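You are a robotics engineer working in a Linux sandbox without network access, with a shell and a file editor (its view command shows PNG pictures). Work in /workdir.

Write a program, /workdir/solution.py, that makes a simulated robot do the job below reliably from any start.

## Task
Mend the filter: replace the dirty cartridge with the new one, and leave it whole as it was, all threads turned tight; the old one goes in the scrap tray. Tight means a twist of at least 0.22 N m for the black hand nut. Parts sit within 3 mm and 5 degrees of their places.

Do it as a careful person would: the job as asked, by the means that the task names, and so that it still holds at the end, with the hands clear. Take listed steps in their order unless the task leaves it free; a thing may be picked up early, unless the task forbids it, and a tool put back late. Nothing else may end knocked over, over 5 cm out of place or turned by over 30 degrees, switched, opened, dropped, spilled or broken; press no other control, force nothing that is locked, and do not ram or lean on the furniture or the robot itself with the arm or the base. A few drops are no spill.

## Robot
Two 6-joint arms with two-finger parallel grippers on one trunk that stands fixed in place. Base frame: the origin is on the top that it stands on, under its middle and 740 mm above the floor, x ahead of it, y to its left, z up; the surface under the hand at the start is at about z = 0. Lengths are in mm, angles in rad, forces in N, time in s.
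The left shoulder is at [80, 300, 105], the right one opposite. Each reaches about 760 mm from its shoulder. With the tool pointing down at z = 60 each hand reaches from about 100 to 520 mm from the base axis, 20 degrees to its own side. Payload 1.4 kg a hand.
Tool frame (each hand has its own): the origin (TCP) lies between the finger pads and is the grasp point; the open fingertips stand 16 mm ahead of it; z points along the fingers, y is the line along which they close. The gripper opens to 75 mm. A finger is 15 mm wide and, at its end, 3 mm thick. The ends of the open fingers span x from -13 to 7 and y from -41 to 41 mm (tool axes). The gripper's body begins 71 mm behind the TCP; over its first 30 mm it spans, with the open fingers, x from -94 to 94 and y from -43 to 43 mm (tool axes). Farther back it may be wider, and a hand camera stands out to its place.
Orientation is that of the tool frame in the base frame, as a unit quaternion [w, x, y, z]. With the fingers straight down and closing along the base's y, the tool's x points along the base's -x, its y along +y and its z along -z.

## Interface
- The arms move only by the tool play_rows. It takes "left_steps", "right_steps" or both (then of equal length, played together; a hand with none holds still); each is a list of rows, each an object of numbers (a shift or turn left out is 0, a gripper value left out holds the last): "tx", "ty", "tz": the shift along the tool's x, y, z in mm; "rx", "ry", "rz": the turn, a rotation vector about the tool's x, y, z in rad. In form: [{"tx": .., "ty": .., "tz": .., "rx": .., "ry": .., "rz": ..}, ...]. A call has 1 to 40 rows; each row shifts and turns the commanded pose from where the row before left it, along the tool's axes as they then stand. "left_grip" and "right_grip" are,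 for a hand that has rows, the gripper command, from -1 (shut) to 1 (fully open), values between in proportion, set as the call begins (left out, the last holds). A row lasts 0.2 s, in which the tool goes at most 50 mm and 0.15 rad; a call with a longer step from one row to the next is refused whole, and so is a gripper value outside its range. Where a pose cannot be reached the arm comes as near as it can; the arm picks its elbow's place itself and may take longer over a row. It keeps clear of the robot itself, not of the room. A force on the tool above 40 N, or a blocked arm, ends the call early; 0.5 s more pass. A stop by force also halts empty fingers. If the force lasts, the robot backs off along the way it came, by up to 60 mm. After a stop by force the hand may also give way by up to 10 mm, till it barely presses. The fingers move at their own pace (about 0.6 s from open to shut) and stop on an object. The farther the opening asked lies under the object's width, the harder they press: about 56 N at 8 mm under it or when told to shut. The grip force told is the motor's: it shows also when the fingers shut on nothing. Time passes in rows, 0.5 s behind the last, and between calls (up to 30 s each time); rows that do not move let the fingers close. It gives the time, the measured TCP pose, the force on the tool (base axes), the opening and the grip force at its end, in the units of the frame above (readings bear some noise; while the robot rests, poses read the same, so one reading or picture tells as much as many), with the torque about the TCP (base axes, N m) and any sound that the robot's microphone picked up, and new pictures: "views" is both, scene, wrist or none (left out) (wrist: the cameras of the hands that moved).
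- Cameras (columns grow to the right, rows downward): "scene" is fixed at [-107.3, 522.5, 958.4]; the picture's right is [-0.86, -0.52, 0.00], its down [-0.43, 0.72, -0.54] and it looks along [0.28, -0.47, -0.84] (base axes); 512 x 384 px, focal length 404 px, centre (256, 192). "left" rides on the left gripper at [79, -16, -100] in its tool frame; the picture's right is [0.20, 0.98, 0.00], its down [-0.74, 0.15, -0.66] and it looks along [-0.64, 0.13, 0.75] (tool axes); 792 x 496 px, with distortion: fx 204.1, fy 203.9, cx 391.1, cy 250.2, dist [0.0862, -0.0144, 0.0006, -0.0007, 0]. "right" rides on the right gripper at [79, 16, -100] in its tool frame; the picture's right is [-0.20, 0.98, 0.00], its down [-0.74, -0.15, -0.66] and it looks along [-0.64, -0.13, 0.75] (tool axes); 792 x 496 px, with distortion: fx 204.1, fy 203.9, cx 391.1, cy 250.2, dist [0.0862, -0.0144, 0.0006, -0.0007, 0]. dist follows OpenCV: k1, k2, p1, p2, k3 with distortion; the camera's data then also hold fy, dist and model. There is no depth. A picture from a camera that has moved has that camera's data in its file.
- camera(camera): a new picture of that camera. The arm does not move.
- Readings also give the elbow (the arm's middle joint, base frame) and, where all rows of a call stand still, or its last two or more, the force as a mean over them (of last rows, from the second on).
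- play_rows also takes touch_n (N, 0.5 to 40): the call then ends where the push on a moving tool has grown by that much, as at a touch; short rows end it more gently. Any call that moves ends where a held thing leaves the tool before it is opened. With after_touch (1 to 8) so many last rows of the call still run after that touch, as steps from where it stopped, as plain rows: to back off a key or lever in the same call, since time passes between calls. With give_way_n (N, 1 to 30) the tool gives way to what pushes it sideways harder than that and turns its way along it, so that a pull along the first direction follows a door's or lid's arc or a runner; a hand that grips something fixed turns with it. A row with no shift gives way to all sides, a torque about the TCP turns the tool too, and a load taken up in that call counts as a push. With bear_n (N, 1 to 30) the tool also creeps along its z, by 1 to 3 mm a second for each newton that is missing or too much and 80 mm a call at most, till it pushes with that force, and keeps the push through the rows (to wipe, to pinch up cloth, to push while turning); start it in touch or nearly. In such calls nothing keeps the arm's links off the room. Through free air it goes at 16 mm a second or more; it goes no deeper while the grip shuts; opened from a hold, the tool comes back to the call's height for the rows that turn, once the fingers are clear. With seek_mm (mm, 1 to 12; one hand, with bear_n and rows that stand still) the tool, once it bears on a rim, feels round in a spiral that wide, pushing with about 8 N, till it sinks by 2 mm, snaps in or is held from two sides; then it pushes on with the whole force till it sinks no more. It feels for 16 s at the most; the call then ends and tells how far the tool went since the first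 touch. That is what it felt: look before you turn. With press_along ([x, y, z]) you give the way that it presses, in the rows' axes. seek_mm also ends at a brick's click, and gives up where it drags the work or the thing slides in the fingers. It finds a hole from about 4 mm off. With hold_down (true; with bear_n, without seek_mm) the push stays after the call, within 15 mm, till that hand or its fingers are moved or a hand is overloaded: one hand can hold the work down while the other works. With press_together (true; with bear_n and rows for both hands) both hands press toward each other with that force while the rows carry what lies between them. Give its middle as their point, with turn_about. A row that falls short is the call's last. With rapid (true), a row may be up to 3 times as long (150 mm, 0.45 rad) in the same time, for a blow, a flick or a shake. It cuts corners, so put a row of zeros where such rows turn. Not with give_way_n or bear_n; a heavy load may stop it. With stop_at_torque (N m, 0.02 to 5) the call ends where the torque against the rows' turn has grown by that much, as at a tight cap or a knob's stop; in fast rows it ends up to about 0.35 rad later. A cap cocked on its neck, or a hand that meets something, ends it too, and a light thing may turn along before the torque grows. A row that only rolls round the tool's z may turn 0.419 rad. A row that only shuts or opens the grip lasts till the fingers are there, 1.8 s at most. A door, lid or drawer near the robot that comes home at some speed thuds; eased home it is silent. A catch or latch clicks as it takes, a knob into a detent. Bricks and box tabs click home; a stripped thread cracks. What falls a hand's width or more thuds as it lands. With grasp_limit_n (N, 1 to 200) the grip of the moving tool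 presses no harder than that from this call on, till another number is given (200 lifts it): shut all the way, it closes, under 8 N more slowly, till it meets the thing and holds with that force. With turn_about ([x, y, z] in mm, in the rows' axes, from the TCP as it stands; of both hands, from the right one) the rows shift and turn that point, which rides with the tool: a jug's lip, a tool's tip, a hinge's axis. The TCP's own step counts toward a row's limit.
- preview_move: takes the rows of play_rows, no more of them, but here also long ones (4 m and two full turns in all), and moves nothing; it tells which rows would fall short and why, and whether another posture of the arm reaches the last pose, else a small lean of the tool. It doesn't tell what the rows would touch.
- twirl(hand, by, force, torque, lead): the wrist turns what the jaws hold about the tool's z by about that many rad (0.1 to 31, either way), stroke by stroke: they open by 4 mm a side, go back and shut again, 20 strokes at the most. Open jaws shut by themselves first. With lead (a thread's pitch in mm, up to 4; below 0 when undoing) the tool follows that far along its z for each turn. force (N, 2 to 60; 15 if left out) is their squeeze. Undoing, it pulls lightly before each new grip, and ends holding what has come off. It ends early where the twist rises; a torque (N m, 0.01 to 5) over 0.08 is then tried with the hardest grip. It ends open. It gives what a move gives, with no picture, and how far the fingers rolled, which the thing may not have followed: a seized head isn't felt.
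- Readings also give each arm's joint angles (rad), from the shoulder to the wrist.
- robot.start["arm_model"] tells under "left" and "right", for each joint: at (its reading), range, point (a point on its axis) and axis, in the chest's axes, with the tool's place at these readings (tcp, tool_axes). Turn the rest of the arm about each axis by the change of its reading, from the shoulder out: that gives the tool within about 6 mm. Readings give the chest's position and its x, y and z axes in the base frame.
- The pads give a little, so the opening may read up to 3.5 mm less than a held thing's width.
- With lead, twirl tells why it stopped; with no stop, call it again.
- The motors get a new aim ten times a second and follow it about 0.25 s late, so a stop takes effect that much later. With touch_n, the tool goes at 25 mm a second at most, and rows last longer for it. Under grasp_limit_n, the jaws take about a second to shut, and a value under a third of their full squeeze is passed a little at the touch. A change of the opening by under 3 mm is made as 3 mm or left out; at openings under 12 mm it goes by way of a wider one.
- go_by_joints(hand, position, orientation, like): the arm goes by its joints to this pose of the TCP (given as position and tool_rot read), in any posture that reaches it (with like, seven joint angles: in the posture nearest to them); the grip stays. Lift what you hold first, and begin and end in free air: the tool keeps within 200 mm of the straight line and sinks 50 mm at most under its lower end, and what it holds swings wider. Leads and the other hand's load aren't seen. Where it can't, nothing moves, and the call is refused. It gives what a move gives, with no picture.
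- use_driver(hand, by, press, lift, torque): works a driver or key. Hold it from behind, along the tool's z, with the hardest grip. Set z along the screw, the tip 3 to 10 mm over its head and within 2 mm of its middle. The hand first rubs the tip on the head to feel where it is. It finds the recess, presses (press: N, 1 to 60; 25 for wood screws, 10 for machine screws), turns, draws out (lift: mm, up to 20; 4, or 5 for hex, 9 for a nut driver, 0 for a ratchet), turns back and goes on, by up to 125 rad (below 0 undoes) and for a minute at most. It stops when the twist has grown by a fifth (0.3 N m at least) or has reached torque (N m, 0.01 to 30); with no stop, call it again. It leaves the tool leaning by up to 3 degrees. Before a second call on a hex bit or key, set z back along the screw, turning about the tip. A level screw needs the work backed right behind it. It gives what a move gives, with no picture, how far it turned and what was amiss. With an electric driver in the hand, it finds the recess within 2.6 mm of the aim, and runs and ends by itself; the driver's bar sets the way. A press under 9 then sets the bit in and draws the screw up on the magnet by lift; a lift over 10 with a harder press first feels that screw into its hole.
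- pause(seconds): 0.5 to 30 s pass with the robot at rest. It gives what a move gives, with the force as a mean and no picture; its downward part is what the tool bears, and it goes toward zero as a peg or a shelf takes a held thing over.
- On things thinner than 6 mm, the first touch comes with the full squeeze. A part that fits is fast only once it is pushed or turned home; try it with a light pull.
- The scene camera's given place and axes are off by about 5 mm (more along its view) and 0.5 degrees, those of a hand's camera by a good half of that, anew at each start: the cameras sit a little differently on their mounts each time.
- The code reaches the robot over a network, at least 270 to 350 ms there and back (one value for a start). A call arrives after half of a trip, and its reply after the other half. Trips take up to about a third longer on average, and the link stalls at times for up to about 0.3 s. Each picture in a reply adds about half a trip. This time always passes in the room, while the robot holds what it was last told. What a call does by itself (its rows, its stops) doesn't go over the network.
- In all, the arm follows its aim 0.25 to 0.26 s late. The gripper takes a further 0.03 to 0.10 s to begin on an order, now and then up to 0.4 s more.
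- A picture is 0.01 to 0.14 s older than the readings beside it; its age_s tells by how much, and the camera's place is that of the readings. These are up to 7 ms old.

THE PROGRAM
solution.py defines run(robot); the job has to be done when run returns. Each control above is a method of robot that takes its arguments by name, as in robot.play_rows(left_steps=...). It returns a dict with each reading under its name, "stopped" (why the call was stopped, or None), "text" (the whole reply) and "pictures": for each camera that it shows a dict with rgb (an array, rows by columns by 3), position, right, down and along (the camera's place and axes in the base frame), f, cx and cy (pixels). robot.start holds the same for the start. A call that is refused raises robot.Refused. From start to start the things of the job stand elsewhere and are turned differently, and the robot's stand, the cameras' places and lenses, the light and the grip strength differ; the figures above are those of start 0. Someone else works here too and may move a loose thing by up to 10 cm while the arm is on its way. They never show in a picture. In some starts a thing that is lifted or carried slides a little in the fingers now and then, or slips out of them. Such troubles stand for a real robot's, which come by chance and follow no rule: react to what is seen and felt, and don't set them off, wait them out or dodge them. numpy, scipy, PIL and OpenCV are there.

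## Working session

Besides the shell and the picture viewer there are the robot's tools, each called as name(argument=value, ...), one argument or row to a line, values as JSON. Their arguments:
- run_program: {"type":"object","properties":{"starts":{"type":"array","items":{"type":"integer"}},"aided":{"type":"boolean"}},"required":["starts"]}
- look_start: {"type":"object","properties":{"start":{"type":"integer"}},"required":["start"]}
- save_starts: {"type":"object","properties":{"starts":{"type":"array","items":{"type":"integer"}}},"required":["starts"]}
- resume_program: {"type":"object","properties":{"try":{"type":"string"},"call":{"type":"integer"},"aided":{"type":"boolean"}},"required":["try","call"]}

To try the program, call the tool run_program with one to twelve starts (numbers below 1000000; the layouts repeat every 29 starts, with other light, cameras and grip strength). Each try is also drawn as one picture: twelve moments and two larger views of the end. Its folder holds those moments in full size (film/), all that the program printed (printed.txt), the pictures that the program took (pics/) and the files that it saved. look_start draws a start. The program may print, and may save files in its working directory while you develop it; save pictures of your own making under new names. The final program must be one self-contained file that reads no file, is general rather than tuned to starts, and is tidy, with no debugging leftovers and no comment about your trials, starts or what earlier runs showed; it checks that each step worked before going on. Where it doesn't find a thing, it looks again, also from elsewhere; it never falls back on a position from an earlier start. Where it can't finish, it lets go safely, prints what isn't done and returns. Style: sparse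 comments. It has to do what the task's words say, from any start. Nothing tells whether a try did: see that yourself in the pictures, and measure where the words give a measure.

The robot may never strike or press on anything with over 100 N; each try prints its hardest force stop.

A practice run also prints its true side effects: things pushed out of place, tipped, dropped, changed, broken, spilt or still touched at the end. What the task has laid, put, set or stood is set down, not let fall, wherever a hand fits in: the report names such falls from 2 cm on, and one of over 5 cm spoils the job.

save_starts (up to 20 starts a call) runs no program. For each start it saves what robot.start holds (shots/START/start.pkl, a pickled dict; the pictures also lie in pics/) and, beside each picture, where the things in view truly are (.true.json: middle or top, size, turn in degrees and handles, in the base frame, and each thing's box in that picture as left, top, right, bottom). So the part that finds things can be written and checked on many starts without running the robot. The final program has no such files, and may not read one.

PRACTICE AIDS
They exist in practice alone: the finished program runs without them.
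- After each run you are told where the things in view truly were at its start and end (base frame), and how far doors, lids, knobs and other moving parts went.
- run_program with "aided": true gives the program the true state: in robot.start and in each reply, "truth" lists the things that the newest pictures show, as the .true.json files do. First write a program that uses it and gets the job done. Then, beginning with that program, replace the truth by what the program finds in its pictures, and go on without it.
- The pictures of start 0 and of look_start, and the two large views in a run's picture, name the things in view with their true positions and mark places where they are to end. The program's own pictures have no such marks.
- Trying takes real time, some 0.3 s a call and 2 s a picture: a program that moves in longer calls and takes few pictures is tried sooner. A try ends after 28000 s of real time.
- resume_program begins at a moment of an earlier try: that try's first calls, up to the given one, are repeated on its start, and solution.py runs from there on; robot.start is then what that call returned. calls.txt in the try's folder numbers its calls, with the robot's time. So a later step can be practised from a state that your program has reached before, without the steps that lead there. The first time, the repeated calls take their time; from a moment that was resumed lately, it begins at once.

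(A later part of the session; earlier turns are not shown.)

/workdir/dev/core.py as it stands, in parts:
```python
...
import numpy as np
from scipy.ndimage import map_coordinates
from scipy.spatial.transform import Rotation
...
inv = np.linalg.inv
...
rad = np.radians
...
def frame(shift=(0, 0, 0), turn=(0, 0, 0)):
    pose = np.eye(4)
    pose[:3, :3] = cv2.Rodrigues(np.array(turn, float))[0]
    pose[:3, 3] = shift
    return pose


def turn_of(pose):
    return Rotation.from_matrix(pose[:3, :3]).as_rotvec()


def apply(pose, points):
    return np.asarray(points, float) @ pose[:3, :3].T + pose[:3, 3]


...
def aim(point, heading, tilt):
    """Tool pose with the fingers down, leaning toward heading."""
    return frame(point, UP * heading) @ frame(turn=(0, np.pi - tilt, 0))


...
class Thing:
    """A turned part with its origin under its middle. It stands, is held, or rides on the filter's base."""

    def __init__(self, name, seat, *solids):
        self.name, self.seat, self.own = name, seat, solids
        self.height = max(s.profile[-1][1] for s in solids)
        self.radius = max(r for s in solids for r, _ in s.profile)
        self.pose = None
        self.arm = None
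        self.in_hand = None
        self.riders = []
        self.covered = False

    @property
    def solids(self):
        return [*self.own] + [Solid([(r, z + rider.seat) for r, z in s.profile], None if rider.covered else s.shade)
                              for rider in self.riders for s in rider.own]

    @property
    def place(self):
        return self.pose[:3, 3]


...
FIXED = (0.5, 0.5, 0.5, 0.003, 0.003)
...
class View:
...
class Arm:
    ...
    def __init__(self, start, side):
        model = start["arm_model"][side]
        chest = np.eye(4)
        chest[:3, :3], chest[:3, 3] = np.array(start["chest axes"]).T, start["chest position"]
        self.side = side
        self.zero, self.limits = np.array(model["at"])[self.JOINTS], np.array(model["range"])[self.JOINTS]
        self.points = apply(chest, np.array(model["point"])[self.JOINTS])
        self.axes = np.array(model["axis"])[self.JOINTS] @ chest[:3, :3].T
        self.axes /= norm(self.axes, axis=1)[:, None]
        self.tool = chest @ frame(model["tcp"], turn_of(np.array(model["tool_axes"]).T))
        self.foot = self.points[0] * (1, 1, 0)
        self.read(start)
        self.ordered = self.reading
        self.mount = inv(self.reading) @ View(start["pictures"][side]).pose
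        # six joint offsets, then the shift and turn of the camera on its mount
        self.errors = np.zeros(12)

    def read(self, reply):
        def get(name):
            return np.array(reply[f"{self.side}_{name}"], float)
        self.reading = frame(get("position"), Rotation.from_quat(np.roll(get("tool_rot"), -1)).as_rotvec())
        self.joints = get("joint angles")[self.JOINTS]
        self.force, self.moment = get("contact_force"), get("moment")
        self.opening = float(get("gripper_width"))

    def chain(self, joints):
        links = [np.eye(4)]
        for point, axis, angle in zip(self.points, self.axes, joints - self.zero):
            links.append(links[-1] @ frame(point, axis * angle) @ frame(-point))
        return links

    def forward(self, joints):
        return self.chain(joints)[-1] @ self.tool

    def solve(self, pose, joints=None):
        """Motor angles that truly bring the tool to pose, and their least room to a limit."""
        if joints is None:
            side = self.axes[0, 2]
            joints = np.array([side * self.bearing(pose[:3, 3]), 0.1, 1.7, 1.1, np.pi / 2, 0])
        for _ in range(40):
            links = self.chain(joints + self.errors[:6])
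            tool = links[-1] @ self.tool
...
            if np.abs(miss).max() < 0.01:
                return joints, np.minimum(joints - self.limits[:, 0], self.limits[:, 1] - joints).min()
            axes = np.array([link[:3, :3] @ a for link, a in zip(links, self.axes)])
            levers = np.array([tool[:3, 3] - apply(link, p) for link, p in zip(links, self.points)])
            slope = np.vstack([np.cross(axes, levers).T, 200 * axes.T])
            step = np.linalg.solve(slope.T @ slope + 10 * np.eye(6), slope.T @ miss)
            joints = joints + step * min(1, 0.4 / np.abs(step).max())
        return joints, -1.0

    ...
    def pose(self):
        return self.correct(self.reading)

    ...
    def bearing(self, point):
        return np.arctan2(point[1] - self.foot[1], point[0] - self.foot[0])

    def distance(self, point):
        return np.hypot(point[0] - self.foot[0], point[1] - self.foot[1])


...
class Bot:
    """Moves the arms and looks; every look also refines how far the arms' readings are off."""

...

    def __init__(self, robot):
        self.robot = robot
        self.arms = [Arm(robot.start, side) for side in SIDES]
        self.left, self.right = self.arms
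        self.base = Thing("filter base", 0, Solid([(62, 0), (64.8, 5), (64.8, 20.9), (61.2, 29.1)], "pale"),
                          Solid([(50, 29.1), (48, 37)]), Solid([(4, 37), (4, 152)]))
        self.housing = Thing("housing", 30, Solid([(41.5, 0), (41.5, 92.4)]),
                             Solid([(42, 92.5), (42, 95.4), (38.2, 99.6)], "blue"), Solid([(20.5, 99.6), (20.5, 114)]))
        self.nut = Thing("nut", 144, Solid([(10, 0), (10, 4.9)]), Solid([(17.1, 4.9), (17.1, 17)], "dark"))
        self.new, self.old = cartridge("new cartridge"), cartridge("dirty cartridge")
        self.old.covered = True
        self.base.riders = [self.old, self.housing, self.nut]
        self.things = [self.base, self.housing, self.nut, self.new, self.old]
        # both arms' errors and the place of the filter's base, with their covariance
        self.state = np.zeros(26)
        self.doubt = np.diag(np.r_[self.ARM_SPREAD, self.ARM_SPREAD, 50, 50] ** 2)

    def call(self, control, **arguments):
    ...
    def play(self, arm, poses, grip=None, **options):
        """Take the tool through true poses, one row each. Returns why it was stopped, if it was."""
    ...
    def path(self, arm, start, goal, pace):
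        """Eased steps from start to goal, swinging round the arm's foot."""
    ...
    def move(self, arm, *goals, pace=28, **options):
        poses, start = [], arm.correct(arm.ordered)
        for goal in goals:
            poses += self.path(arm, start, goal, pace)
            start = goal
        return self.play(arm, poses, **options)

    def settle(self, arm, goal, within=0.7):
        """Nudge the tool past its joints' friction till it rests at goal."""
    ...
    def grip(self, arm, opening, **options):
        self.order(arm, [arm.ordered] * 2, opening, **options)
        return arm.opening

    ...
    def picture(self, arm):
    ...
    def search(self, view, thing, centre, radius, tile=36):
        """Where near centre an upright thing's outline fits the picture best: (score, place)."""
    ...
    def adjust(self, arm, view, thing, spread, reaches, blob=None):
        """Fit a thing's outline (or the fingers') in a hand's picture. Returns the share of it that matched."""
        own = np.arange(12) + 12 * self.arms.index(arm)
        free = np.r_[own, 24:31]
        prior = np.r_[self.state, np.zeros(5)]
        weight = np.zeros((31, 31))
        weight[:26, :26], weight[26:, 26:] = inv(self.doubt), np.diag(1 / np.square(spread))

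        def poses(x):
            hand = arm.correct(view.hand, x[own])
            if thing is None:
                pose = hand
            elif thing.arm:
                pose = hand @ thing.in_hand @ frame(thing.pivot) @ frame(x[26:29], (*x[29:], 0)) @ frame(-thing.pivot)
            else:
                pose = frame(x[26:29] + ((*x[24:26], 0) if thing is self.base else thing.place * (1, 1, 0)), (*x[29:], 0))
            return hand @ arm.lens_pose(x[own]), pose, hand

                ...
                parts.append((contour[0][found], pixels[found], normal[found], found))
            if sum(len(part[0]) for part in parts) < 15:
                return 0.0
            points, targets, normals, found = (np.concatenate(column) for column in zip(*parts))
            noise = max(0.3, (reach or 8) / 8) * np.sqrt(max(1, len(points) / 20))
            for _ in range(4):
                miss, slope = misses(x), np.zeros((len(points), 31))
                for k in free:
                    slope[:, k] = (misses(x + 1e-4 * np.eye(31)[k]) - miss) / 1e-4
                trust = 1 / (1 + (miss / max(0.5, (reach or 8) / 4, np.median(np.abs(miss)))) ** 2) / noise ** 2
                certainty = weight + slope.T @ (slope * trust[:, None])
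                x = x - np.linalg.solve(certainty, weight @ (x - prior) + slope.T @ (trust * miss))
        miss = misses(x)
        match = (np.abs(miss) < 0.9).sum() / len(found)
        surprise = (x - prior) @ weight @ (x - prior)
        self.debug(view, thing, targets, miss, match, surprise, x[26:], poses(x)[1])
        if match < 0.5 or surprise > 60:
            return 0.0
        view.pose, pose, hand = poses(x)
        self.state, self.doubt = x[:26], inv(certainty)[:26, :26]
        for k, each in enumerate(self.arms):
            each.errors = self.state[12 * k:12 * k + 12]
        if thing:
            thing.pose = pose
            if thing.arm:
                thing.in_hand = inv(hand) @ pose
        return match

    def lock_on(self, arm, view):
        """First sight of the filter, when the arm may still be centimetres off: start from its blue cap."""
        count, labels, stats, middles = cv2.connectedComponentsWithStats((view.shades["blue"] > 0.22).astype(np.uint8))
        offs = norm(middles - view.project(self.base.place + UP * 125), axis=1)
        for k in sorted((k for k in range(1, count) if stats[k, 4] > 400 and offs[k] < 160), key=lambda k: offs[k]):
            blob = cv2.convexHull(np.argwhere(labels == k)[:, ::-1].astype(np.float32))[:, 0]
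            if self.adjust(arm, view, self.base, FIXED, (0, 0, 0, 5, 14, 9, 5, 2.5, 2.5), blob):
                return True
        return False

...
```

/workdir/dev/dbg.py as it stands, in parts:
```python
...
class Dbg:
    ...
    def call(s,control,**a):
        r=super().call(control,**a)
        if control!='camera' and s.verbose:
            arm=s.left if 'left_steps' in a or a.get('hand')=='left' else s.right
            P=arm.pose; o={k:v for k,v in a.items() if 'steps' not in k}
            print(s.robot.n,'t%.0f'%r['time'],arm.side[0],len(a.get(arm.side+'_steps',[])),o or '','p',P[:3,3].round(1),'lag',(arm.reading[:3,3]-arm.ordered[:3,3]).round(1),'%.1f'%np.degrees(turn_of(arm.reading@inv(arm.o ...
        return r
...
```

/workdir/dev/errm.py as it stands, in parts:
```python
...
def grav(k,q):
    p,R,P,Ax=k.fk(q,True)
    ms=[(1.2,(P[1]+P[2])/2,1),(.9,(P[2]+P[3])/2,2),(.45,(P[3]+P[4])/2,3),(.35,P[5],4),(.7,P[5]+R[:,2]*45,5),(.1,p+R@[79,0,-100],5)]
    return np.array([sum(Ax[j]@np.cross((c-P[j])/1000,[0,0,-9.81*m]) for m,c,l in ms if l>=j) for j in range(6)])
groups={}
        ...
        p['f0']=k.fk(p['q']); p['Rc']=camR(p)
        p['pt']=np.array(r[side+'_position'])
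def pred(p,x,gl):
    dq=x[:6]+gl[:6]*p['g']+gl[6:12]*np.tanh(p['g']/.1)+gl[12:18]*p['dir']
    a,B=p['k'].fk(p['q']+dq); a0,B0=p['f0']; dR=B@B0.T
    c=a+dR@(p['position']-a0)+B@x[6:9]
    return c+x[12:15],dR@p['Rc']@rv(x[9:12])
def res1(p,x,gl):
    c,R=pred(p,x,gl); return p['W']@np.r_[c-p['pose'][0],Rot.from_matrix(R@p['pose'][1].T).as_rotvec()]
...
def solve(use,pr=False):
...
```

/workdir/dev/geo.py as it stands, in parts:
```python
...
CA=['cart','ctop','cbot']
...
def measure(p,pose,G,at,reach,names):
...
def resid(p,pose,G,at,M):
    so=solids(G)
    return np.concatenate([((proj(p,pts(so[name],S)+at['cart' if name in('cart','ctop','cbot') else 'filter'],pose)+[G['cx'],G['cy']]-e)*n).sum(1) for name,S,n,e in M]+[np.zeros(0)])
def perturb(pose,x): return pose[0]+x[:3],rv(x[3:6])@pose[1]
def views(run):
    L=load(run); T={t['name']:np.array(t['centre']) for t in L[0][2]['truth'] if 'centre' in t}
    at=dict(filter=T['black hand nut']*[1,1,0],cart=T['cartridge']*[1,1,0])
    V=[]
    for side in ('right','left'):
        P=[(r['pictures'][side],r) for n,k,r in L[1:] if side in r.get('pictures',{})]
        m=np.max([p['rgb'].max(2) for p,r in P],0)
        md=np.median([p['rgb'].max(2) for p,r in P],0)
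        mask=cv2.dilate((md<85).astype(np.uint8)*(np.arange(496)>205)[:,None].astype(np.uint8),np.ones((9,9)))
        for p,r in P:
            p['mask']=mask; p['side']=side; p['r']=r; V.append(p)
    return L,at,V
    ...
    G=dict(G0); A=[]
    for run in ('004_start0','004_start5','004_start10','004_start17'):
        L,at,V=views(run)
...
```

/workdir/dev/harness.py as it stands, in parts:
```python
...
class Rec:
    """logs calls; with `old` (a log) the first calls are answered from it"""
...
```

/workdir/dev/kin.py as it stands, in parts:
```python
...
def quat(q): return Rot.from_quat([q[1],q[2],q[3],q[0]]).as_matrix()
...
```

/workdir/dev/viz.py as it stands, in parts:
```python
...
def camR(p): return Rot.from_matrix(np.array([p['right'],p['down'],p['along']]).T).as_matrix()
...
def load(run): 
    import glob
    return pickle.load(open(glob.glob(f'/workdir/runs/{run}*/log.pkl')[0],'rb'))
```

```bash
cd /workdir/dev && cat > errm3.py <<'EOF'
from geo import *
import errm, core
from errm import grav
G,A=errm.G,errm.A
L,at,V=views('004_start10'); V=[p for p in V if p['side']=='right']
k=Kin(L[0][2],'right')
x0=np.r_[np.radians([-4.08,.67,1.76,8.32,-2.43,-1.48]),2.2,.85,-3.7,0,0,0,17.5,0,0]
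out=[]
qs=[(r['time'],np.array(r['right_joint angles'])[IDX]) for n,_,r in L]
for p in V:
    r=p['r']; p['at']=at;p['q']=np.array(r['right_joint angles'])[IDX]; p['k']=k; p['g']=grav(k,p['q']);p['f0']=k.fk(p['q']);p['Rc']=camR(p)
    i=[t for t,_ in qs].index(r['time']); d=np.zeros(6)
    for j in range(1,i+1): d=np.clip(d+(qs[j][1]-qs[j-1][1])/.01,-1,1)
    p['dir']=d
    p0=errm.pred(p,x0,np.zeros(18)); x=np.zeros(6); sig=np.array([15,15,15,.05,.05,.05])
    for reach,names in ((10,['cap','base']),(6,['cap','base','nut']),(3,['cap','base','nut']),(20,CA),(12,CA),(6,CA),(3,['cap','base','nut']+CA),(2.5,['cap','base','nut']+CA)):
        M=measure(p,perturb(p0,x),G,at,reach,names)
        if names==CA: M=M+M0
        else: M0=M
        x=least_squares(lambda x:np.r_[resid(p,perturb(p0,x),G,at,M),x/sig*.5],x,x_scale=sig,loss='soft_l1' if reach>3 else 'cauchy',f_scale=.5).x
    p['pose']=perturb(p0,x);p['M']=M
    res=resid(p,p['pose'],G,at,M); w=1/(1+(res/.5)**2)
    J=np.array([(resid(p,perturb(p['pose'],np.eye(6)[i]*1e-4),G,at,M)-res)/1e-4 for i in range(6)]).T
    e,U=np.linalg.eigh(J.T@(J*w[:,None])/.3**2*24/len(res)); p['W']=(U*np.sqrt(np.maximum(e,0))).T
    pt,Rt=np.array(r['right_position']),quat(r['right_tool_rot']); dR=p['pose'][1]@p['Rc'].T
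    print(p['q'],'dTCP',p['pose'][0]+dR@(pt-p['position'])-pt,np.degrees(Rt.T@Rot.from_matrix(dR).as_rotvec()),'%.2f'%np.median(abs(res)),sum(len(m[1]) for m in M if m[0] in CA))
    if np.median(abs(res))<.4: out.append(p)
    del p['F'],p['rgb'],p['mask']; p['r']={k:v for k,v in p['r'].items() if k!='pictures'}
pickle.dump(out,open('/tmp/big.pkl','wb'))
EOF
python3 errm3.py
cat > errm4.py <<'EOF'
from errm import *
groups[('004_start10','right')]=pickle.load(open('/tmp/big.pkl','rb'))
MT={('004_start0','right'):[3.2,.4,.7],('004_start0','left'):[1.9,1.7,-2.7],('004_start5','right'):[-3.9,-.2,-.3],('004_start5','left'):[3.1,.8,-5.9],('004_start10','left'):[2.2,-1.3,.9],('004_start10','right'):[3.3,1.,-3.3],('004_start17','right'):[-.2,-4.5,2.8],('004_start17','left'):[3.7,.1,-3.6]}
for key,V in groups.items():
  print(key)
  for name,sg,sb in (('offs',np.zeros(18),.3),('base',np.zeros(18),8),('sag',np.r_[[.02]*6,[0]*12],.3),('lash',np.r_[[0]*12,[.02]*6],.3),('all',np.r_[[.02]*6,[0]*6,[.02]*6],.3)):
    s=np.r_[[.1]*6,[.5]*3,[.004]*3,[sb]*3,sg+1e-8]; m=np.r_[np.zeros(6),MT[key],np.zeros(24)]; x=m.copy()
    for it in range(5):
        f=lambda x:np.array([res1(p,x[:15],x[15:]) for p in V])
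        r=f(x); w=np.repeat(1/(1+(r**2).sum(1)/100),6); r=r.ravel()
        use=np.where(s>1e-6)[0]
        if it<2: J=np.array([(f(x+np.eye(33)[j]*1e-4).ravel()-r)/1e-4 for j in use]).T
        x[use]-=np.linalg.solve(J.T@(J*w[:,None])+np.diag(1/s[use]**2),J.T@(w*r)+((x-m)/s**2)[use])
    print('  ',name,'chi %.0f'%np.median((f(x)**2).sum(1)),np.degrees(x[:6]),*([x[12:15]] if name=='base' else []),*([np.degrees(x[15:21])] if sg[1] else []),*([np.degrees(x[27:])] if sg[13] else []))
EOF
python3 errm4.py
```

```text
[1.04 0.01 1.36 1.33 1.58 0.01] dTCP [  9.77 -41.89 -14.77] [-2.46 10.64 -1.33] 0.14 20
[1.05 0.13 1.36 1.39 1.57 0.  ] dTCP [ 10.71 -42.61  -6.25] [-2.51 10.5  -1.19] 0.15 34
[0.95 0.09 1.45 1.34 1.55 0.61] dTCP [  5.81 -38.51  -6.3 ] [ 3.81 10.04 -1.42] 0.24 97
[ 0.89 -0.01  1.57  1.32  1.53  1.24] dTCP [  4.28 -33.73  -8.7 ] [ 9.08  5.85 -1.2 ] 0.13 103
[1.04 0.13 1.39 1.36 1.57 0.01] dTCP [ 10.68 -42.76  -6.3 ] [-2.39 10.6  -1.12] 0.15 35
[ 1.13  0.09  1.45  1.35  1.59 -0.6 ] dTCP [ 16.09 -44.92  -9.05] [-8.36  7.31 -1.21] 0.14 43
[ 1.2  -0.01  1.58  1.32  1.61 -1.24] dTCP [ 19.56 -44.62 -14.09] [-10.92   0.66  -1.28] 0.15 102
[ 1.04  0.12  1.4   1.36  1.58 -0.01] dTCP [  9.49 -42.26  -6.4 ] [-2.6  10.66 -1.6 ] 0.14 34
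[ 1.04  0.14  1.38  1.4   1.43 -0.58] dTCP [ 13.47 -42.61  -6.4 ] [-7.63  7.43  0.31] 0.14 36
[1.04 0.14 1.38 1.41 1.71 0.58] dTCP [  3.42 -41.96  -5.55] [ 4.52 10.34  3.88] 0.24 8
[ 1.05 -0.13  1.71  1.04  1.58  0.01] dTCP [  9.49 -41.64 -19.08] [-2.57 10.74 -1.51] 0.19 9
[ 1.04 -0.09  1.53  1.17  1.58  0.  ] dTCP [  9.45 -40.91 -18.9 ] [-2.57 10.66 -1.44] 0.18 12
[ 1.05 -0.02  1.29  1.34  1.58  0.  ] dTCP [  7.26 -42.23 -18.29] [-0.88 10.47  2.31] 0.13 1
[ 1.04 -0.16  1.42  1.43  1.57  0.01] dTCP [  8.84 -40.79 -15.22] [-2.72 10.27 -1.3 ] 0.17 75
[ 1.24 -0.13  1.51  1.41  1.57  0.01] dTCP [ 15.49 -47.15 -10.6 ] [-2.94 10.34 -1.07] 0.22 93
[ 0.85 -0.12  1.5   1.42  1.57 -0.  ] dTCP [  3.45 -35.47  -9.86] [-2.74 10.13 -1.3 ] 0.19 73
[ 0.82 -0.14  1.64  1.34  1.4  -0.5 ] dTCP [  4.54 -35.64  -9.01] [-7.19  7.45  0.55] 0.19 97
[ 1.26 -0.14  1.64  1.33  1.73  0.5 ] dTCP [ 15.22 -47.67 -10.48] [ 2.13 10.7  -3.03] 0.16 107
[ 1.05 -0.    1.62  1.43  1.57  0.01] dTCP [ 11.59 -40.79   0.64] [-2.45 10.25 -1.55] 0.21 72
[ 1.05 -0.65  2.21  0.8   1.59  0.01] dTCP [  9.88 -38.77 -29.48] [-3.29  9.94 -0.57] 0.24 77
[ 1.05 -0.68  2.38  0.66  1.58  0.01] dTCP [ 10.31 -39.19 -29.83] [-3.33  9.74 -0.41] 0.27 99
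[ 1.04 -0.41  2.05  0.7   1.56 -0.01] dTCP [ 12.47 -39.49 -30.93] [-2.82 10.43 -0.66] 0.22 18
[ 1.04  0.19  1.34  1.42  1.56 -0.01] dTCP [ 12.15 -41.74  -3.62] [-2.48 10.25 -1.18] 0.15 36
[1.05 0.01 1.36 1.34 1.58 0.01] dTCP [  9.32 -41.64 -14.63] [-2.56 10.7  -1.56] 0.15 22
('004_start0', 'right')
   offs chi 134 [-0.85  0.66  0.07  3.88  0.29  0.34]
   base chi 76 [ 0.14  0.26 -0.07  4.32 -0.34  1.68] [14.86 -2.01 -4.46]
   sag chi 116 [-0.8   0.34  1.16  3.57  0.3   0.37] [ 0.    0.03 -0.14  0.24  0.47  0.54]
   lash chi 141 [-0.84  0.62  0.24  3.75  0.29  0.34] [-0.13 -0.08 -0.05  0.01 -0.05 -0.02]
   all chi 102 [-0.77  0.2   1.02  3.47  0.32  0.38] [ 0.    0.06 -0.09  0.26  0.48 -0.63] [-0.13 -0.08 -0.04  0.01 -0.04 -0.  ]
('004_start0', 'left')
   offs chi 79 [-0.87  0.76  0.11  1.85 -0.74 -1.79]
   base chi 72 [-0.08  0.55  0.13  2.14 -0.79 -1.05] [ 9.09  0.09 -0.66]
   sag chi 84 [-0.83  1.39 -0.59  2.08 -0.71 -1.75] [ 0.   -0.04  0.03  0.19 -1.27 -0.1 ]
   lash chi 83 [-0.72  0.88  0.08  1.77 -0.63 -1.72] [-0.07 -0.08 -0.02  0.04 -0.   -0.07]
   all chi 75 [-0.7   1.38 -0.35  1.91 -0.62 -1.69] [ 0.   -0.04  0.    0.22 -0.91 -0.94] [-0.08 -0.08 -0.01  0.04 -0.04 -0.04]
('004_start5', 'right')
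   offs chi 32 [ 0.31 -0.26  0.24  0.6   1.77  2.04]
   base chi 28 [ 0.41 -0.27  0.15  0.67  1.73  2.13] [ 2.31 -1.   -1.78]
   sag chi 32 [ 0.31 -0.46  0.47  0.44  1.78  2.05] [ 0.    0.02 -0.02  0.24  0.58  2.21]
   lash chi 28 [ 0.3  -0.18  0.16  0.62  1.77  1.99] [-0.02 -0.02  0.01 -0.01  0.   -0.01]
   all chi 25 [ 0.34 -0.58  0.16  0.48  1.8   2.04] [0.   0.04 0.03 0.22 1.21 2.69] [-0.   -0.03  0.01 -0.01  0.04  0.01]
('004_start5', 'left')
   offs chi 55 [ 1.18 -0.07  0.27 -2.39  1.74 -3.29]
   base chi 34 [ 0.6  -0.14  0.43 -2.41  1.81 -3.89] [-7.9  -5.23  2.15]
   sag chi 45 [ 1.17 -0.01 -1.62 -1.92  1.72 -3.28] [ 0.    0.02  0.23  0.01 -0.58  1.77]
   lash chi 30 [ 1.33  0.06  0.21 -2.48  1.87 -3.22] [-0.12 -0.01  0.01 -0.   -0.05 -0.02]
   all chi 27 [ 1.32  0.23 -2.1  -1.86  1.84 -3.21] [ 0.    0.02  0.26  0.04 -0.3   0.18] [-0.13  0.01  0.02  0.   -0.08 -0.02]
('004_start10', 'right')
   offs chi 1493 [-5.14  3.22 -0.56  8.02 -1.36 -6.78]
   base chi 167 [-0.16  0.98 -0.26  9.96 -3.05 -1.39] [39.15 -8.83 -9.12]
   sag chi 1274 [-4.65  4.17 -1.57  8.27 -0.91 -6.75] [ 0.   -0.15  0.01  0.63  1.36  0.25]
   lash chi 1806 [-5.4   3.31 -0.44  7.85 -1.52 -6.93] [-0.15 -0.11  0.04  0.03  0.01 -0.5 ]
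   all chi 1211 [-4.97  4.51 -1.89  8.33 -1.12 -6.85] [ 0.   -0.18  0.05  0.54  1.94 -1.23] [-0.16  0.03  0.01 -0.01  0.04 -0.71]
('004_start10', 'left')
   offs chi 75 [-0.21  0.61  0.41  1.01  0.87 -2.6 ]
   base chi 57 [ 0.09  0.43  0.25  1.45  0.77 -2.27] [ 5.33 -2.44 -1.73]
   sag chi 73 [-0.21  1.1  -1.02  1.36  0.82 -2.54] [ 0.   -0.02  0.11  0.22 -0.53 -0.44]
   lash chi 55 [-0.1   0.79  0.28  1.    0.93 -2.58] [-0.02 -0.07 -0.02 -0.02  0.05 -0.04]
   all chi 49 [-0.12  1.05 -1.29  1.39  0.89 -2.52] [ 0.   -0.    0.15  0.17 -0.24 -0.73] [-0.03 -0.05 -0.01 -0.01  0.02 -0.04]
('004_start17', 'right')
   offs chi 65 [ 1.18  0.02  0.42 -2.17  0.99  1.3 ]
   base chi 58 [ 0.61  0.22  0.29 -2.25  1.15  0.94] [-8.59  0.05 -0.13]
   sag chi 67 [ 1.19 -0.88 -0.12 -2.25  0.99  1.32] [ 0.    0.09  0.15  0.15  0.42 -1.05]
   lash chi 68 [ 1.31 -0.04  0.5  -2.17  1.04  1.41] [ 0.02 -0.03 -0.03 -0.01  0.03  0.23]
   all chi 70 [ 1.34 -0.95  0.27 -2.29  1.05  1.42] [0.   0.1  0.11 0.13 0.56 0.57] [ 0.03 -0.04 -0.02 -0.    0.05  0.24]
('004_start17', 'left')
   offs chi 52 [ 0.14  0.4   0.05  0.27  0.94 -0.33]
   base chi 49 [ 0.09  0.39 -0.06  0.35  0.97 -0.4 ] [-1.03 -0.2  -1.71]
   sag chi 57 [ 0.14  0.1  -0.02  0.2   0.94 -0.31] [0.   0.02 0.02 0.23 0.73 0.4 ]
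   lash chi 41 [ 0.18  0.52 -0.04  0.25  0.98 -0.32] [-0.06 -0.04  0.    0.   -0.04  0.03]
   all chi 35 [ 0.2   0.01 -0.45  0.23  0.98 -0.28] [ 0.    0.04  0.08  0.26  1.2  -1.3 ] [-0.06 -0.04  0.01  0.   -0.02  0.02]
```

```bash
cd /workdir/dev && cat > errm5.py <<'EOF'
from errm import *
groups[('004_start10','right')]=pickle.load(open('/tmp/big.pkl','rb'))
MT={('004_start0','right'):[3.2,.4,.7],('004_start0','left'):[1.9,1.7,-2.7],('004_start5','right'):[-3.9,-.2,-.3],('004_start5','left'):[3.1,.8,-5.9],('004_start10','left'):[2.2,-1.3,.9],('004_start10','right'):[3.3,1.,-3.3],('004_start17','right'):[-.2,-4.5,2.8],('004_start17','left'):[3.7,.1,-3.6]}
for key,V in groups.items():
  print(key); k=V[0]['k']; g0=grav(k,k.at)
  for name,sg,sb in (('anch',np.zeros(18),.1),('free',np.zeros(18),5),('all',np.r_[0,.002,.002,.005,.005,0,[0]*6,[.003]*6],1.)):
    s=np.r_[.01,.015,.01,[.1]*3,[.5]*3,[.004]*3,[sb]*3,sg+1e-8]; m=np.r_[np.zeros(6),MT[key],np.zeros(24)]; x=m.copy()
    def full(x):
        y=x[:15].copy(); y[12:]-=k.fk(k.at+x[:6]+x[15:21]*g0)[0]-k.fk(k.at)[0]; return y
    def f(x):
        y=full(x); return np.array([res1(p,y,x[15:]) for p in V])
    for it in range(5):
        r=f(x); w=np.repeat(1/(1+(r**2).sum(1)/100),6); r=r.ravel()
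        use=np.where(s>1e-6)[0]
        if it<3: J=np.array([(f(x+np.eye(33)[j]*1e-4).ravel()-r)/1e-4 for j in use]).T
        x[use]-=np.linalg.solve(J.T@(J*w[:,None])+np.diag(1/s[use]**2),J.T@(w*r)+((x-m)/s**2)[use])
    E=[]
    for p in V:
        c,R=pred(p,full(x),x[15:]); nut=p['at']['filter']+[0,0,155]
        E.append(c+R@p['pose'][1].T@(nut-p['pose'][0])-nut)
    print('  ',name,'chi %.0f'%np.median((f(x)**2).sum(1)),'mm',np.median(np.abs(E),0)*1.48,np.degrees(x[:6]),x[12:15],*([np.degrees(x[16:20])] if sg[1] else []),*([np.degrees(x[27:])] if sg[13] else []))
EOF
python3 errm5.py
```

```text
('004_start0', 'right')
   anch chi 83 mm [0.83 0.72 0.82] [ 0.28  0.59 -0.65  4.59 -0.57  1.67] [-0.32  0.16 -0.37]
   free chi 75 mm [0.73 0.45 0.72] [ 0.14  0.26 -0.06  4.32 -0.35  1.69] [-2.67  0.74 -1.29]
   all chi 55 mm [0.65 0.47 0.52] [ 0.15 -0.73  0.76  4.01 -0.23  1.56] [-3.57  2.   -1.56] [ 0.16 -0.04  0.22  1.27] [-0.08  0.   -0.01 -0.01 -0.04 -0.01]
('004_start0', 'left')
   anch chi 79 mm [0.6  0.68 0.8 ] [-0.07  0.58  0.16  2.1  -0.82 -1.31] [-0.09 -0.13 -0.38]
   free chi 72 mm [0.59 0.57 0.79] [-0.07  0.55  0.12  2.15 -0.79 -1.04] [-0.14 -0.93 -2.28]
   all chi 44 mm [0.51 0.36 0.4 ] [ 0.18  1.57  0.39  1.31 -0.63 -0.81] [ 3.39  2.72 -1.61] [-0.04 -0.08  0.48 -0.43] [-0.12 -0.07 -0.    0.04 -0.07  0.02]
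('004_start5', 'right')
   anch chi 33 mm [0.56 0.34 0.33] [ 0.63 -0.33  0.18  0.71  1.71  2.84] [-0.14 -0.26 -0.09]
   free chi 28 mm [0.55 0.33 0.34] [ 0.41 -0.27  0.15  0.67  1.73  2.14] [-1.14 -1.98 -0.33]
   all chi 26 mm [0.44 0.28 0.28] [ 0.49 -0.62  0.8   0.26  1.76  2.18] [-0.73 -1.55  0.97] [ 0.04 -0.04  0.27  1.13] [ 0.   -0.02  0.01 -0.01  0.04  0.02]
('004_start5', 'left')
   anch chi 31 mm [0.52 0.28 0.48] [ 0.5  -0.16  0.47 -2.44  1.8  -4.11] [ 0.06 -0.07 -0.03]
   free chi 34 mm [0.55 0.32 0.48] [ 0.6  -0.14  0.43 -2.41  1.8  -3.89] [ 0.68 -0.66 -0.17]
   all chi 14 mm [0.26 0.26 0.32] [ 0.75 -0.3   0.04 -2.69  1.89 -3.8 ] [1.9  0.38 0.71] [ 0.04  0.07  0.3  -0.01] [-0.1  -0.01  0.    0.   -0.06  0.03]
('004_start10', 'right')
   anch chi 157 mm [1.16 0.69 0.39] [-0.04  0.69 -0.06 10.02 -3.12 -0.91] [ 0.04 -0.15 -0.02]
   free chi 182 mm [1.2  0.71 0.58] [-0.29  1.01 -0.16  9.77 -3.23 -1.36] [ 0.08 -2.28 -0.41]
   all chi 124 mm [0.82 0.75 0.9 ] [-0.26 -0.04 -0.4   9.67 -3.17 -1.41] [-0.16 -1.12  0.56] [0.11 0.1  0.13 1.25] [-0.11 -0.04 -0.01 -0.03 -0.06 -0.23]
('004_start10', 'left')
   anch chi 74 mm [0.66 0.58 0.59] [ 0.36  0.11  0.77  1.2   0.62 -2.43] [-0.31 -0.2  -0.75]
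   free chi 57 mm [0.55 0.38 0.52] [ 0.09  0.43  0.25  1.45  0.77 -2.26] [-1.54  1.06 -3.77]
   all chi 47 mm [0.53 0.43 0.44] [ 0.18  0.3  -0.6   1.43  0.8  -2.17] [-0.61  1.51 -2.29] [0.03 0.11 0.18 0.27] [-0.02 -0.06 -0.02 -0.02  0.03 -0.07]
('004_start17', 'right')
   anch chi 96 mm [0.41 0.58 0.7 ] [ 0.68 -0.29  0.91 -2.67  1.04 -0.06] [-0.34  0.5  -1.08]
   free chi 58 mm [0.55 0.25 0.28] [ 0.6   0.22  0.28 -2.25  1.15  0.94] [-0.13  1.12 -4.03]
   all chi 43 mm [0.45 0.26 0.35] [ 0.6  -0.11 -0.13 -2.48  1.14  0.94] [ 0.32  0.44 -2.12] [0.04 0.09 0.31 0.13] [-0.02 -0.03 -0.01 -0.01 -0.02  0.01]
('004_start17', 'left')
   anch chi 68 mm [0.79 0.32 0.5 ] [ 0.36  0.35 -0.09  0.65  0.81  0.27] [-0.25  0.15 -0.72]
   free chi 49 mm [0.7  0.28 0.34] [ 0.09  0.39 -0.06  0.35  0.97 -0.4 ] [-2.07  2.55 -2.76]
   all chi 38 mm [0.63 0.25 0.46] [ 0.15  0.32 -0.48  0.19  1.   -0.27] [-1.15  3.41 -0.69] [0.02 0.06 0.25 0.81] [-0.07 -0.04  0.01  0.01 -0.03  0.03]
```

```bash
cd /workdir/dev
python3 - <<'EOF'
s=open('core.py').read()
s=s.replace('''        # six joint offsets, then the shift and turn of the camera on its mount
        self.errors = np.zeros(12)
''','''        # six joint offsets, the shift and turn of the camera on its mount, and a shift of the whole arm
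        self.errors = np.zeros(15)
        spread = np.diag(np.r_[rad([0.6, 0.6, 0.6, 4.5, 3.0, 3.0]), [2.7] * 3, rad([0.25] * 3), [3.0] * 3])
        spread[12:, :6] = -self.slopes(self.chain(self.joints))[:3] @ spread[:6, :6]
        self.doubt = spread @ spread.T
''')
a=s.index("    def solve(self, pose"); b=s.index("    @property\n    def pose")
s=s[:a]+'''    def slopes(self, links):
        axes = np.array([link[:3, :3] @ axis for link, axis in zip(links, self.axes)])
        levers = (links[-1] @ self.tool)[:3, 3] - [apply(link, point) for link, point in zip(links, self.points)]
        return np.vstack([np.cross(axes, levers).T, 200 * axes.T])

    def solve(self, pose, joints=None):
        """Motor angles that truly bring the tool to pose, and their least room to a limit."""
        if joints is None:
            joints = np.array([self.axes[0, 2] * self.bearing(pose[:3, 3]), 0.1, 1.7, 1.1, np.pi / 2, 0])
        for _ in range(30):
            links = self.chain(joints + self.errors[:6])
            tool = frame(self.errors[12:]) @ links[-1] @ self.tool
            miss = np.r_[pose[:3, 3] - tool[:3, 3], 200 * turn_of(pose[:3, :3] @ tool[:3, :3].T)]
            if np.abs(miss).max() < 0.01:
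                return joints, np.minimum(joints - self.limits[:, 0], self.limits[:, 1] - joints).min()
            slope = self.slopes(links)
            step = np.linalg.solve(slope.T @ slope + 10 * np.eye(6), slope.T @ miss)
            joints = joints + step * min(1, 0.4 / np.abs(step).max())
        return joints, -1.0

    def correct(self, pose, errors=None):
        """Where the tool truly is when the motors put it at pose, in the present posture."""
        errors = self.errors if errors is None else errors
        return frame(errors[12:]) @ self.forward(self.joints + errors[:6]) @ inv(self.forward(self.joints)) @ pose

'''+s[b:]
s=s.replace('''    ARM_SPREAD = np.r_[rad([2.5, 1.5, 1.0, 4.5, 3.0, 3.5]), [2.7] * 3, rad([0.25] * 3)]

''','')
s=s.replace("np.zeros(26)","np.zeros(32)").replace("np.diag(np.r_[self.ARM_SPREAD, self.ARM_SPREAD, 50, 50] ** 2)","block_diag(self.left.doubt, self.right.doubt, 50 ** 2 * np.eye(2))")
s=s.replace("from scipy.ndimage","from scipy.linalg import block_diag\nfrom scipy.ndimage")
s=s.replace("np.arange(12) + 12 *","np.arange(15) + 15 *").replace("24:31]","30:37]").replace('''        weight = np.zeros((31, 31))
        weight[:26, :26], weight[26:, 26:] = inv(self.doubt), np.diag(1 / np.square(spread))
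''','''        weight = inv(block_diag(self.doubt, np.diag(np.square(spread))))
''').replace("x[26:29]","x[32:35]").replace("x[29:]","x[35:]").replace("x[24:26]","x[30:32]").replace(", 31))",", 37))").replace("np.eye(31)","np.eye(37)").replace("x[26:]","x[32:]").replace("x[:26], inv(certainty)[:26, :26]","x[:32], inv(certainty)[:32, :32]").replace("12 * k:12 * k + 12","15 * k:15 * k + 15")
s=s.replace('''    def lock_on(''','''    def suppose_base(self, place, doubt):
        self.base.pose = frame(place * (1, 1, 0))
        self.state[30:] = place[:2]
        self.doubt = block_diag(self.doubt[:30, :30], doubt ** 2 * np.eye(2))

    def lock_on(''')
open('core.py','w').write(s)
EOF
cat > ex1.py <<'EOF'
from harness import *
from dbg import *
class B(Dbg,Bot): pass
def off(point,h,a,z,b=0): return np.array([point[0]+a*np.cos(h)-b*np.sin(h),point[1]+a*np.sin(h)+b*np.cos(h),z])
def calib(b,arm):
    p=arm.pose
    home=aim((250,arm.foot[1],230),0,rad(25))
    b.move(arm,frame((-40,0,30))@p,home)
    for i,(a,z,dh,t) in enumerate([(-70,250,0,27),(-20,210,.9,25),(-20,210,-.9,25),(-40,200,0,40),(-10,200,0,20)]):
        h=arm.bearing(b.base.place)+dh
        b.move(arm,aim(off(b.base.place,h,a,z),h,rad(t)))
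        v=b.picture(arm)
        if i<3: b.adjust(arm,v,None,[1]*5,(10,5,2.5))
        if i==0: b.lock_on(arm,v)
        else: b.adjust(arm,v,b.base,FIXED,(12,7,4,2.5))
    print(np.degrees(arm.errors[:6]),arm.errors[6:9],arm.errors[12:])
    return home
def first(b):
    v=View(b.robot.start['pictures']['scene'])
    sc,pl=b.search(v,b.base,np.array([200,0,0.]),180)
    b.suppose_base(pl,7)
    arm=min(b.arms,key=lambda a:a.distance(pl)); other=b.left if arm is b.right else b.right
    b.move(other,calib(b,other))
    calib(b,arm)
    return arm,other
def run(robot):
    b=B(Rec(robot))
    arm,other=first(b)
    h=arm.bearing(b.base.place); T=rad(18)
    def at(dh,z): return aim(off(b.base.place,h+dh,-3,z),h+dh,T)
    b.move(arm,at(0,185)); b.adjust(arm,b.picture(arm),b.base,FIXED,(4,2.5))
    ho=other.bearing(b.base.place)
    z=163
    b.move(arm,at(0,z),grip=55); b.settle(arm,at(0,z)); b.adjust(arm,b.picture(arm),b.base,FIXED,(4,2.5))
    for k in range(16):
        b.play(arm,[at(x,z) for x in np.linspace(0 if k==0 else 1,-1,20)])
        b.settle(arm,at(-1,z))
        b.grip(arm,0,grasp_limit_n=25)
        for j in range(2 if k<2 else 1):
            seg=np.linspace(-1,1,21)[1:]
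            if k<2: seg=seg[10*j:10*j+10]
            b.play(arm,[at(x,z+(x+1)/2*.5) for x in seg])
        z+=.5
        b.play(arm,[at(1,z+4)]*3)
        lift=arm.pose[2,3]-z
        if lift>2.8: print('OFF'); break
        b.play(arm,[at(1,z)]*2)
        b.grip(arm,46)
        b.picture(arm); t=b.robot.truths; print(k,t['black hand nut'],t['water filter base']['centre'],t['water filter base']['yaw'],t['clear filter housing']['yaw'])
    b.picture(arm)
    b.move(arm,at(0,185)); b.picture(arm); print(b.robot.truths['black hand nut'])
    b.move(arm,at(0,200)); b.picture(arm)
EOF
cat > ../solution.py <<'EOF'
import sys; sys.path.insert(0,'/workdir/dev')
from ex1 import run
EOF
```

```text
(no output)
```

run_program(
  starts=[0],
  aided=true,
)

```text
start 0: the program crashed; ended at 8 s after 3 calls; force stops 0; side effects: none; picture: runs/005_start0/film.png
truly, at the start (base frame, mm): water filter base middle [210.0, -47.0, 76.0], turned -84.0 degrees; cartridge middle [295.0, -248.0, 45.0], turned -16.0 degrees; clear filter housing middle [197.0, -86.0, 87.0], turned -84.0 degrees; black hand nut middle [197.0, -86.0, 153.0], turned -84.0 degrees; dirty cartridge middle [197.0, -86.0, 75.0], turned -84.0 degrees; scrap top [255.0, 380.0, 4.0], turned -90.0 degrees; scrap tray middle [255.0, 380.0, 15.0], turned -90.0 degrees; leaflet middle [479.0, -152.0, 133.0], turned -94.0 degrees
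truly, at the end (base frame, mm): water filter base middle [210.0, -47.0, 76.0], turned -84.0 degrees; cartridge middle [295.0, -248.0, 45.0], turned -16.0 degrees; clear filter housing middle [197.0, -86.0, 87.0], turned -84.0 degrees; black hand nut middle [197.0, -86.0, 153.0], turned -84.0 degrees; dirty cartridge middle [197.0, -86.0, 75.0], turned -84.0 degrees; scrap top [255.0, 380.0, 4.0], turned -90.0 degrees; leaflet middle [479.0, -152.0, 133.0], turned -94.0 degrees
1 t3 l 7  p [252.3 300.  230. ] lag [ 2.3 -0.   0. ] 0.3 F [ 1.  -1.   2.3] M [ 0.03 -0.01 -0.03] w 74.9 0.0 
2 t7 l 16  p [168.7 -18.2 250. ] lag [ 0.3 -0.5  0. ] 0.1 F [-0.6  2.5 -2.3] M [-0.02 -0.05 -0.01] w 74.9 0.0 
Traceback (most recent call last):
  File "/workdir/dev/ex1.py", line 28, in run
    arm,other=first(b)
              ~~~~~^^^
  File "/workdir/dev/ex1.py", line 23, in first
    b.move(other,calib(b,other))
                 ~~~~~^^^^^^^^^
  File "/workdir/dev/ex1.py", line 12, in calib
    v=b.picture(arm)
  File "/workdir/dev/core.py", line 378, in picture
    view = View(self.call("camera", camera=arm.side)["pictures"][arm.side])
                ~~~~~~~~~^^^^^^^^^^^^^^^^^^^^^^^^^^^
  File "/workdir/dev/dbg.py", line 6, in call
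    r=super().call(control,**a)
  File "/workdir/dev/core.py", line 310, in call
    arm.read(reply)
    ~~~~~~~~^^^^^^^
  File "/workdir/dev/core.py", line 229, in read
    self.reading = frame(get("position"), Rotation.from_quat(np.roll(get("tool_rot"), -1)).as_rotvec())
                         ~~~^^^^^^^^^^^^
  File "/workdir/dev/core.py", line 228, in get
    return np.array(reply[f"{self.side}_{name}"], float)
                    ~~~~~^^^^^^^^^^^^^^^^^^^^^^^
KeyError: 'left_position'
```

```bash
cd /workdir/dev && python3 - <<'EOF'
s=open('core.py').read()
s=s.replace('''self.call("camera", camera=arm.side)["pictures"]''','''self.call("play_rows", **{arm.side + "_steps": [{}]}, views="wrist")["pictures"]''')
open('core.py','w').write(s)
s=open('dbg.py').read()
s=s.replace("if control!='camera' and","if 'views' not in a and")
open('dbg.py','w').write(s)
EOF
```

```text
(no output)
```

run_program(
  starts=[0],
  aided=true,
)

```text
start 0: the program ran to its end; ended at 371 s after 169 calls; force stops 0; side effects: none; picture: runs/006_start0/film.png
truly, at the start (base frame, mm): water filter base middle [210.0, -47.0, 76.0], turned -84.0 degrees; cartridge middle [295.0, -248.0, 45.0], turned -16.0 degrees; clear filter housing middle [197.0, -86.0, 87.0], turned -84.0 degrees; black hand nut middle [197.0, -86.0, 153.0], turned -84.0 degrees; dirty cartridge middle [197.0, -86.0, 75.0], turned -84.0 degrees; scrap top [255.0, 380.0, 4.0], turned -90.0 degrees; scrap tray middle [255.0, 380.0, 15.0], turned -90.0 degrees; leaflet middle [479.0, -152.0, 133.0], turned -94.0 degrees
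truly, at the end (base frame, mm): water filter base middle [210.0, -47.0, 76.0], turned -84.0 degrees; cartridge middle [295.0, -248.0, 45.0], turned -16.0 degrees; clear filter housing middle [197.0, -86.0, 87.0], turned -84.0 degrees; black hand nut middle [197.0, -86.0, 159.0], turned -59.0 degrees; dirty cartridge middle [197.0, -86.0, 75.0], turned -84.0 degrees; scrap top [255.0, 380.0, 4.0], turned -90.0 degrees; scrap tray middle [255.0, 380.0, 15.0], turned -90.0 degrees; leaflet middle [479.0, -152.0, 133.0], turned -94.0 degrees
0, -47.0, 76.0] -84.0 -84.0
149 t332 r 20  p [196.5 -86.7 169.6] lag [ 0.9 -0.1 -0.3] 1.0 F [-0.5 -1.4 -1.1] M [-0.01 -0.01  0.03] w 46.4 0.0 
150 t333 r 2  p [196.1 -86.3 169.4] lag [ 1.1  0.3 -0.7] 1.1 F [ 0.1 -2.1 -0.8] M [0.02 0.02 0.02] w 46.4 0.1 
151 t334 r 2  p [196.2 -86.5 170.1] lag [ 1.   0.4 -0.2] 1.0 F [-0.5 -0.6 -1.7] M [ 0.02 -0.02  0.01] w 46.4 0.1 
152 t336 r 2 {'grasp_limit_n': 25, 'right_grip': -1.0} p [196.5 -87.  169.9] lag [ 0.9 -0.4 -0. ] 0.7 F [-0.9 -0.3  1. ] M [ 0.04  0.02 -0.02] w 34.3 21.2 
153 t341 r 20  p [198.5 -87.5 170. ] lag [-1.3  1.9 -0.3] -0.2 F [-1.3 -1.  -0.7] M [ 0.08  0.07 -0.06] w 34.3 20.5 
154 t342 r 3  p [199.1 -87.6 170.6] lag [-0.7  1.8 -3.8] 0.3 F [-3.5  0.2 -9.7] M [ 0.29 -0.2  -0.05] w 34.3 20.2 
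155 t343 r 2  p [198.9 -87.8 170.2] lag [-0.9  1.6 -0.2] 0.1 F [1.7 4.6 0.7] M [-0.31  0.28  0.  ] w 34.3 20.6 
156 t345 r 2 {'right_grip': 0.22666666666666657} p [199.7 -89.3 170. ] lag [-0.1  0.1 -0.5] 0.2 F [-0.8  0.7 -1.9] M [ 0.02  0.01 -0.01] w 46.4 0.2 
14 {'name': 'black hand nut', 'centre': [197.0, -86.0, 158.0], 'size': [36.0, 36.0, 17.0], 'yaw': -174.0, 'tilt': 0, 'foot_top_z': [150.0, 167.0]} [210.0, -47.0, 76.0] -84.0 -84.0
158 t351 r 20  p [195.6 -86.7 170.8] lag [-0.1 -0.1  0.3] 0.9 F [ 0.  -2.3 -2.5] M [0.01 0.   0.04] w 46.4 0.1 
159 t353 r 2 {'grasp_limit_n': 25, 'right_grip': -1.0} p [196.  -87.2 171.1] lag [ 0.4 -0.6  0.7] 0.6 F [-0.3  0.2 -0.2] M [ 0.   -0.04 -0.04] w 34.7 20.9 
160 t358 r 20  p [199.5 -88.3 171.1] lag [-0.4  1.1  0.3] -0.3 F [-1.6  0.1 -0.1] M [-0.05  0.23 -0.08] w 34.7 20.2 
161 t359 r 3  p [199.4 -88.4 171.7] lag [-0.4  1.  -3.3] 0.3 F [-3.3  0.  -8.8] M [ 0.24 -0.14 -0.08] w 34.7 21.9 
162 t360 r 2  p [199.3 -88.7 171.3] lag [-0.5  0.7  0.3] 0.3 F [1.1 3.4 1. ] M [-0.18  0.14 -0.06] w 34.7 21.8 
163 t362 r 2 {'right_grip': 0.22666666666666657} p [199.2 -89.4 171.2] lag [-0.6 -0.   0.3] 0.3 F [2.1 0.9 0.9] M [0.03 0.05 0.  ] w 45.6 0.0 
15 {'name': 'black hand nut', 'centre': [197.0, -86.0, 159.0], 'size': [36.0, 36.0, 17.0], 'yaw': -59.0, 'tilt': 0, 'foot_top_z': [150.0, 167.0]} [210.0, -47.0, 76.0] -84.0 -84.0
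166 t367 r 12  p [197.2 -90.3 185.4] lag [ 0.2 -1.2  0.3] 0.9 F [ 0.3 -1.  -1. ] M [ 0.02 -0.01  0.05] w 45.6 0.1 
{'name': 'black hand nut', 'centre': [197.0, -86.0, 159.0], 'size': [36.0, 36.0, 17.0], 'yaw': -59.0, 'tilt': 0, 'foot_top_z': [150.0, 167.0]}
168 t370 r 1  p [197.  -89.2 200.1] lag [-0.  -0.   0.1] 0.8 F [-1.  -2.9 -3.9] M [0.08 0.01 0.08] w 45.6 0.0
```

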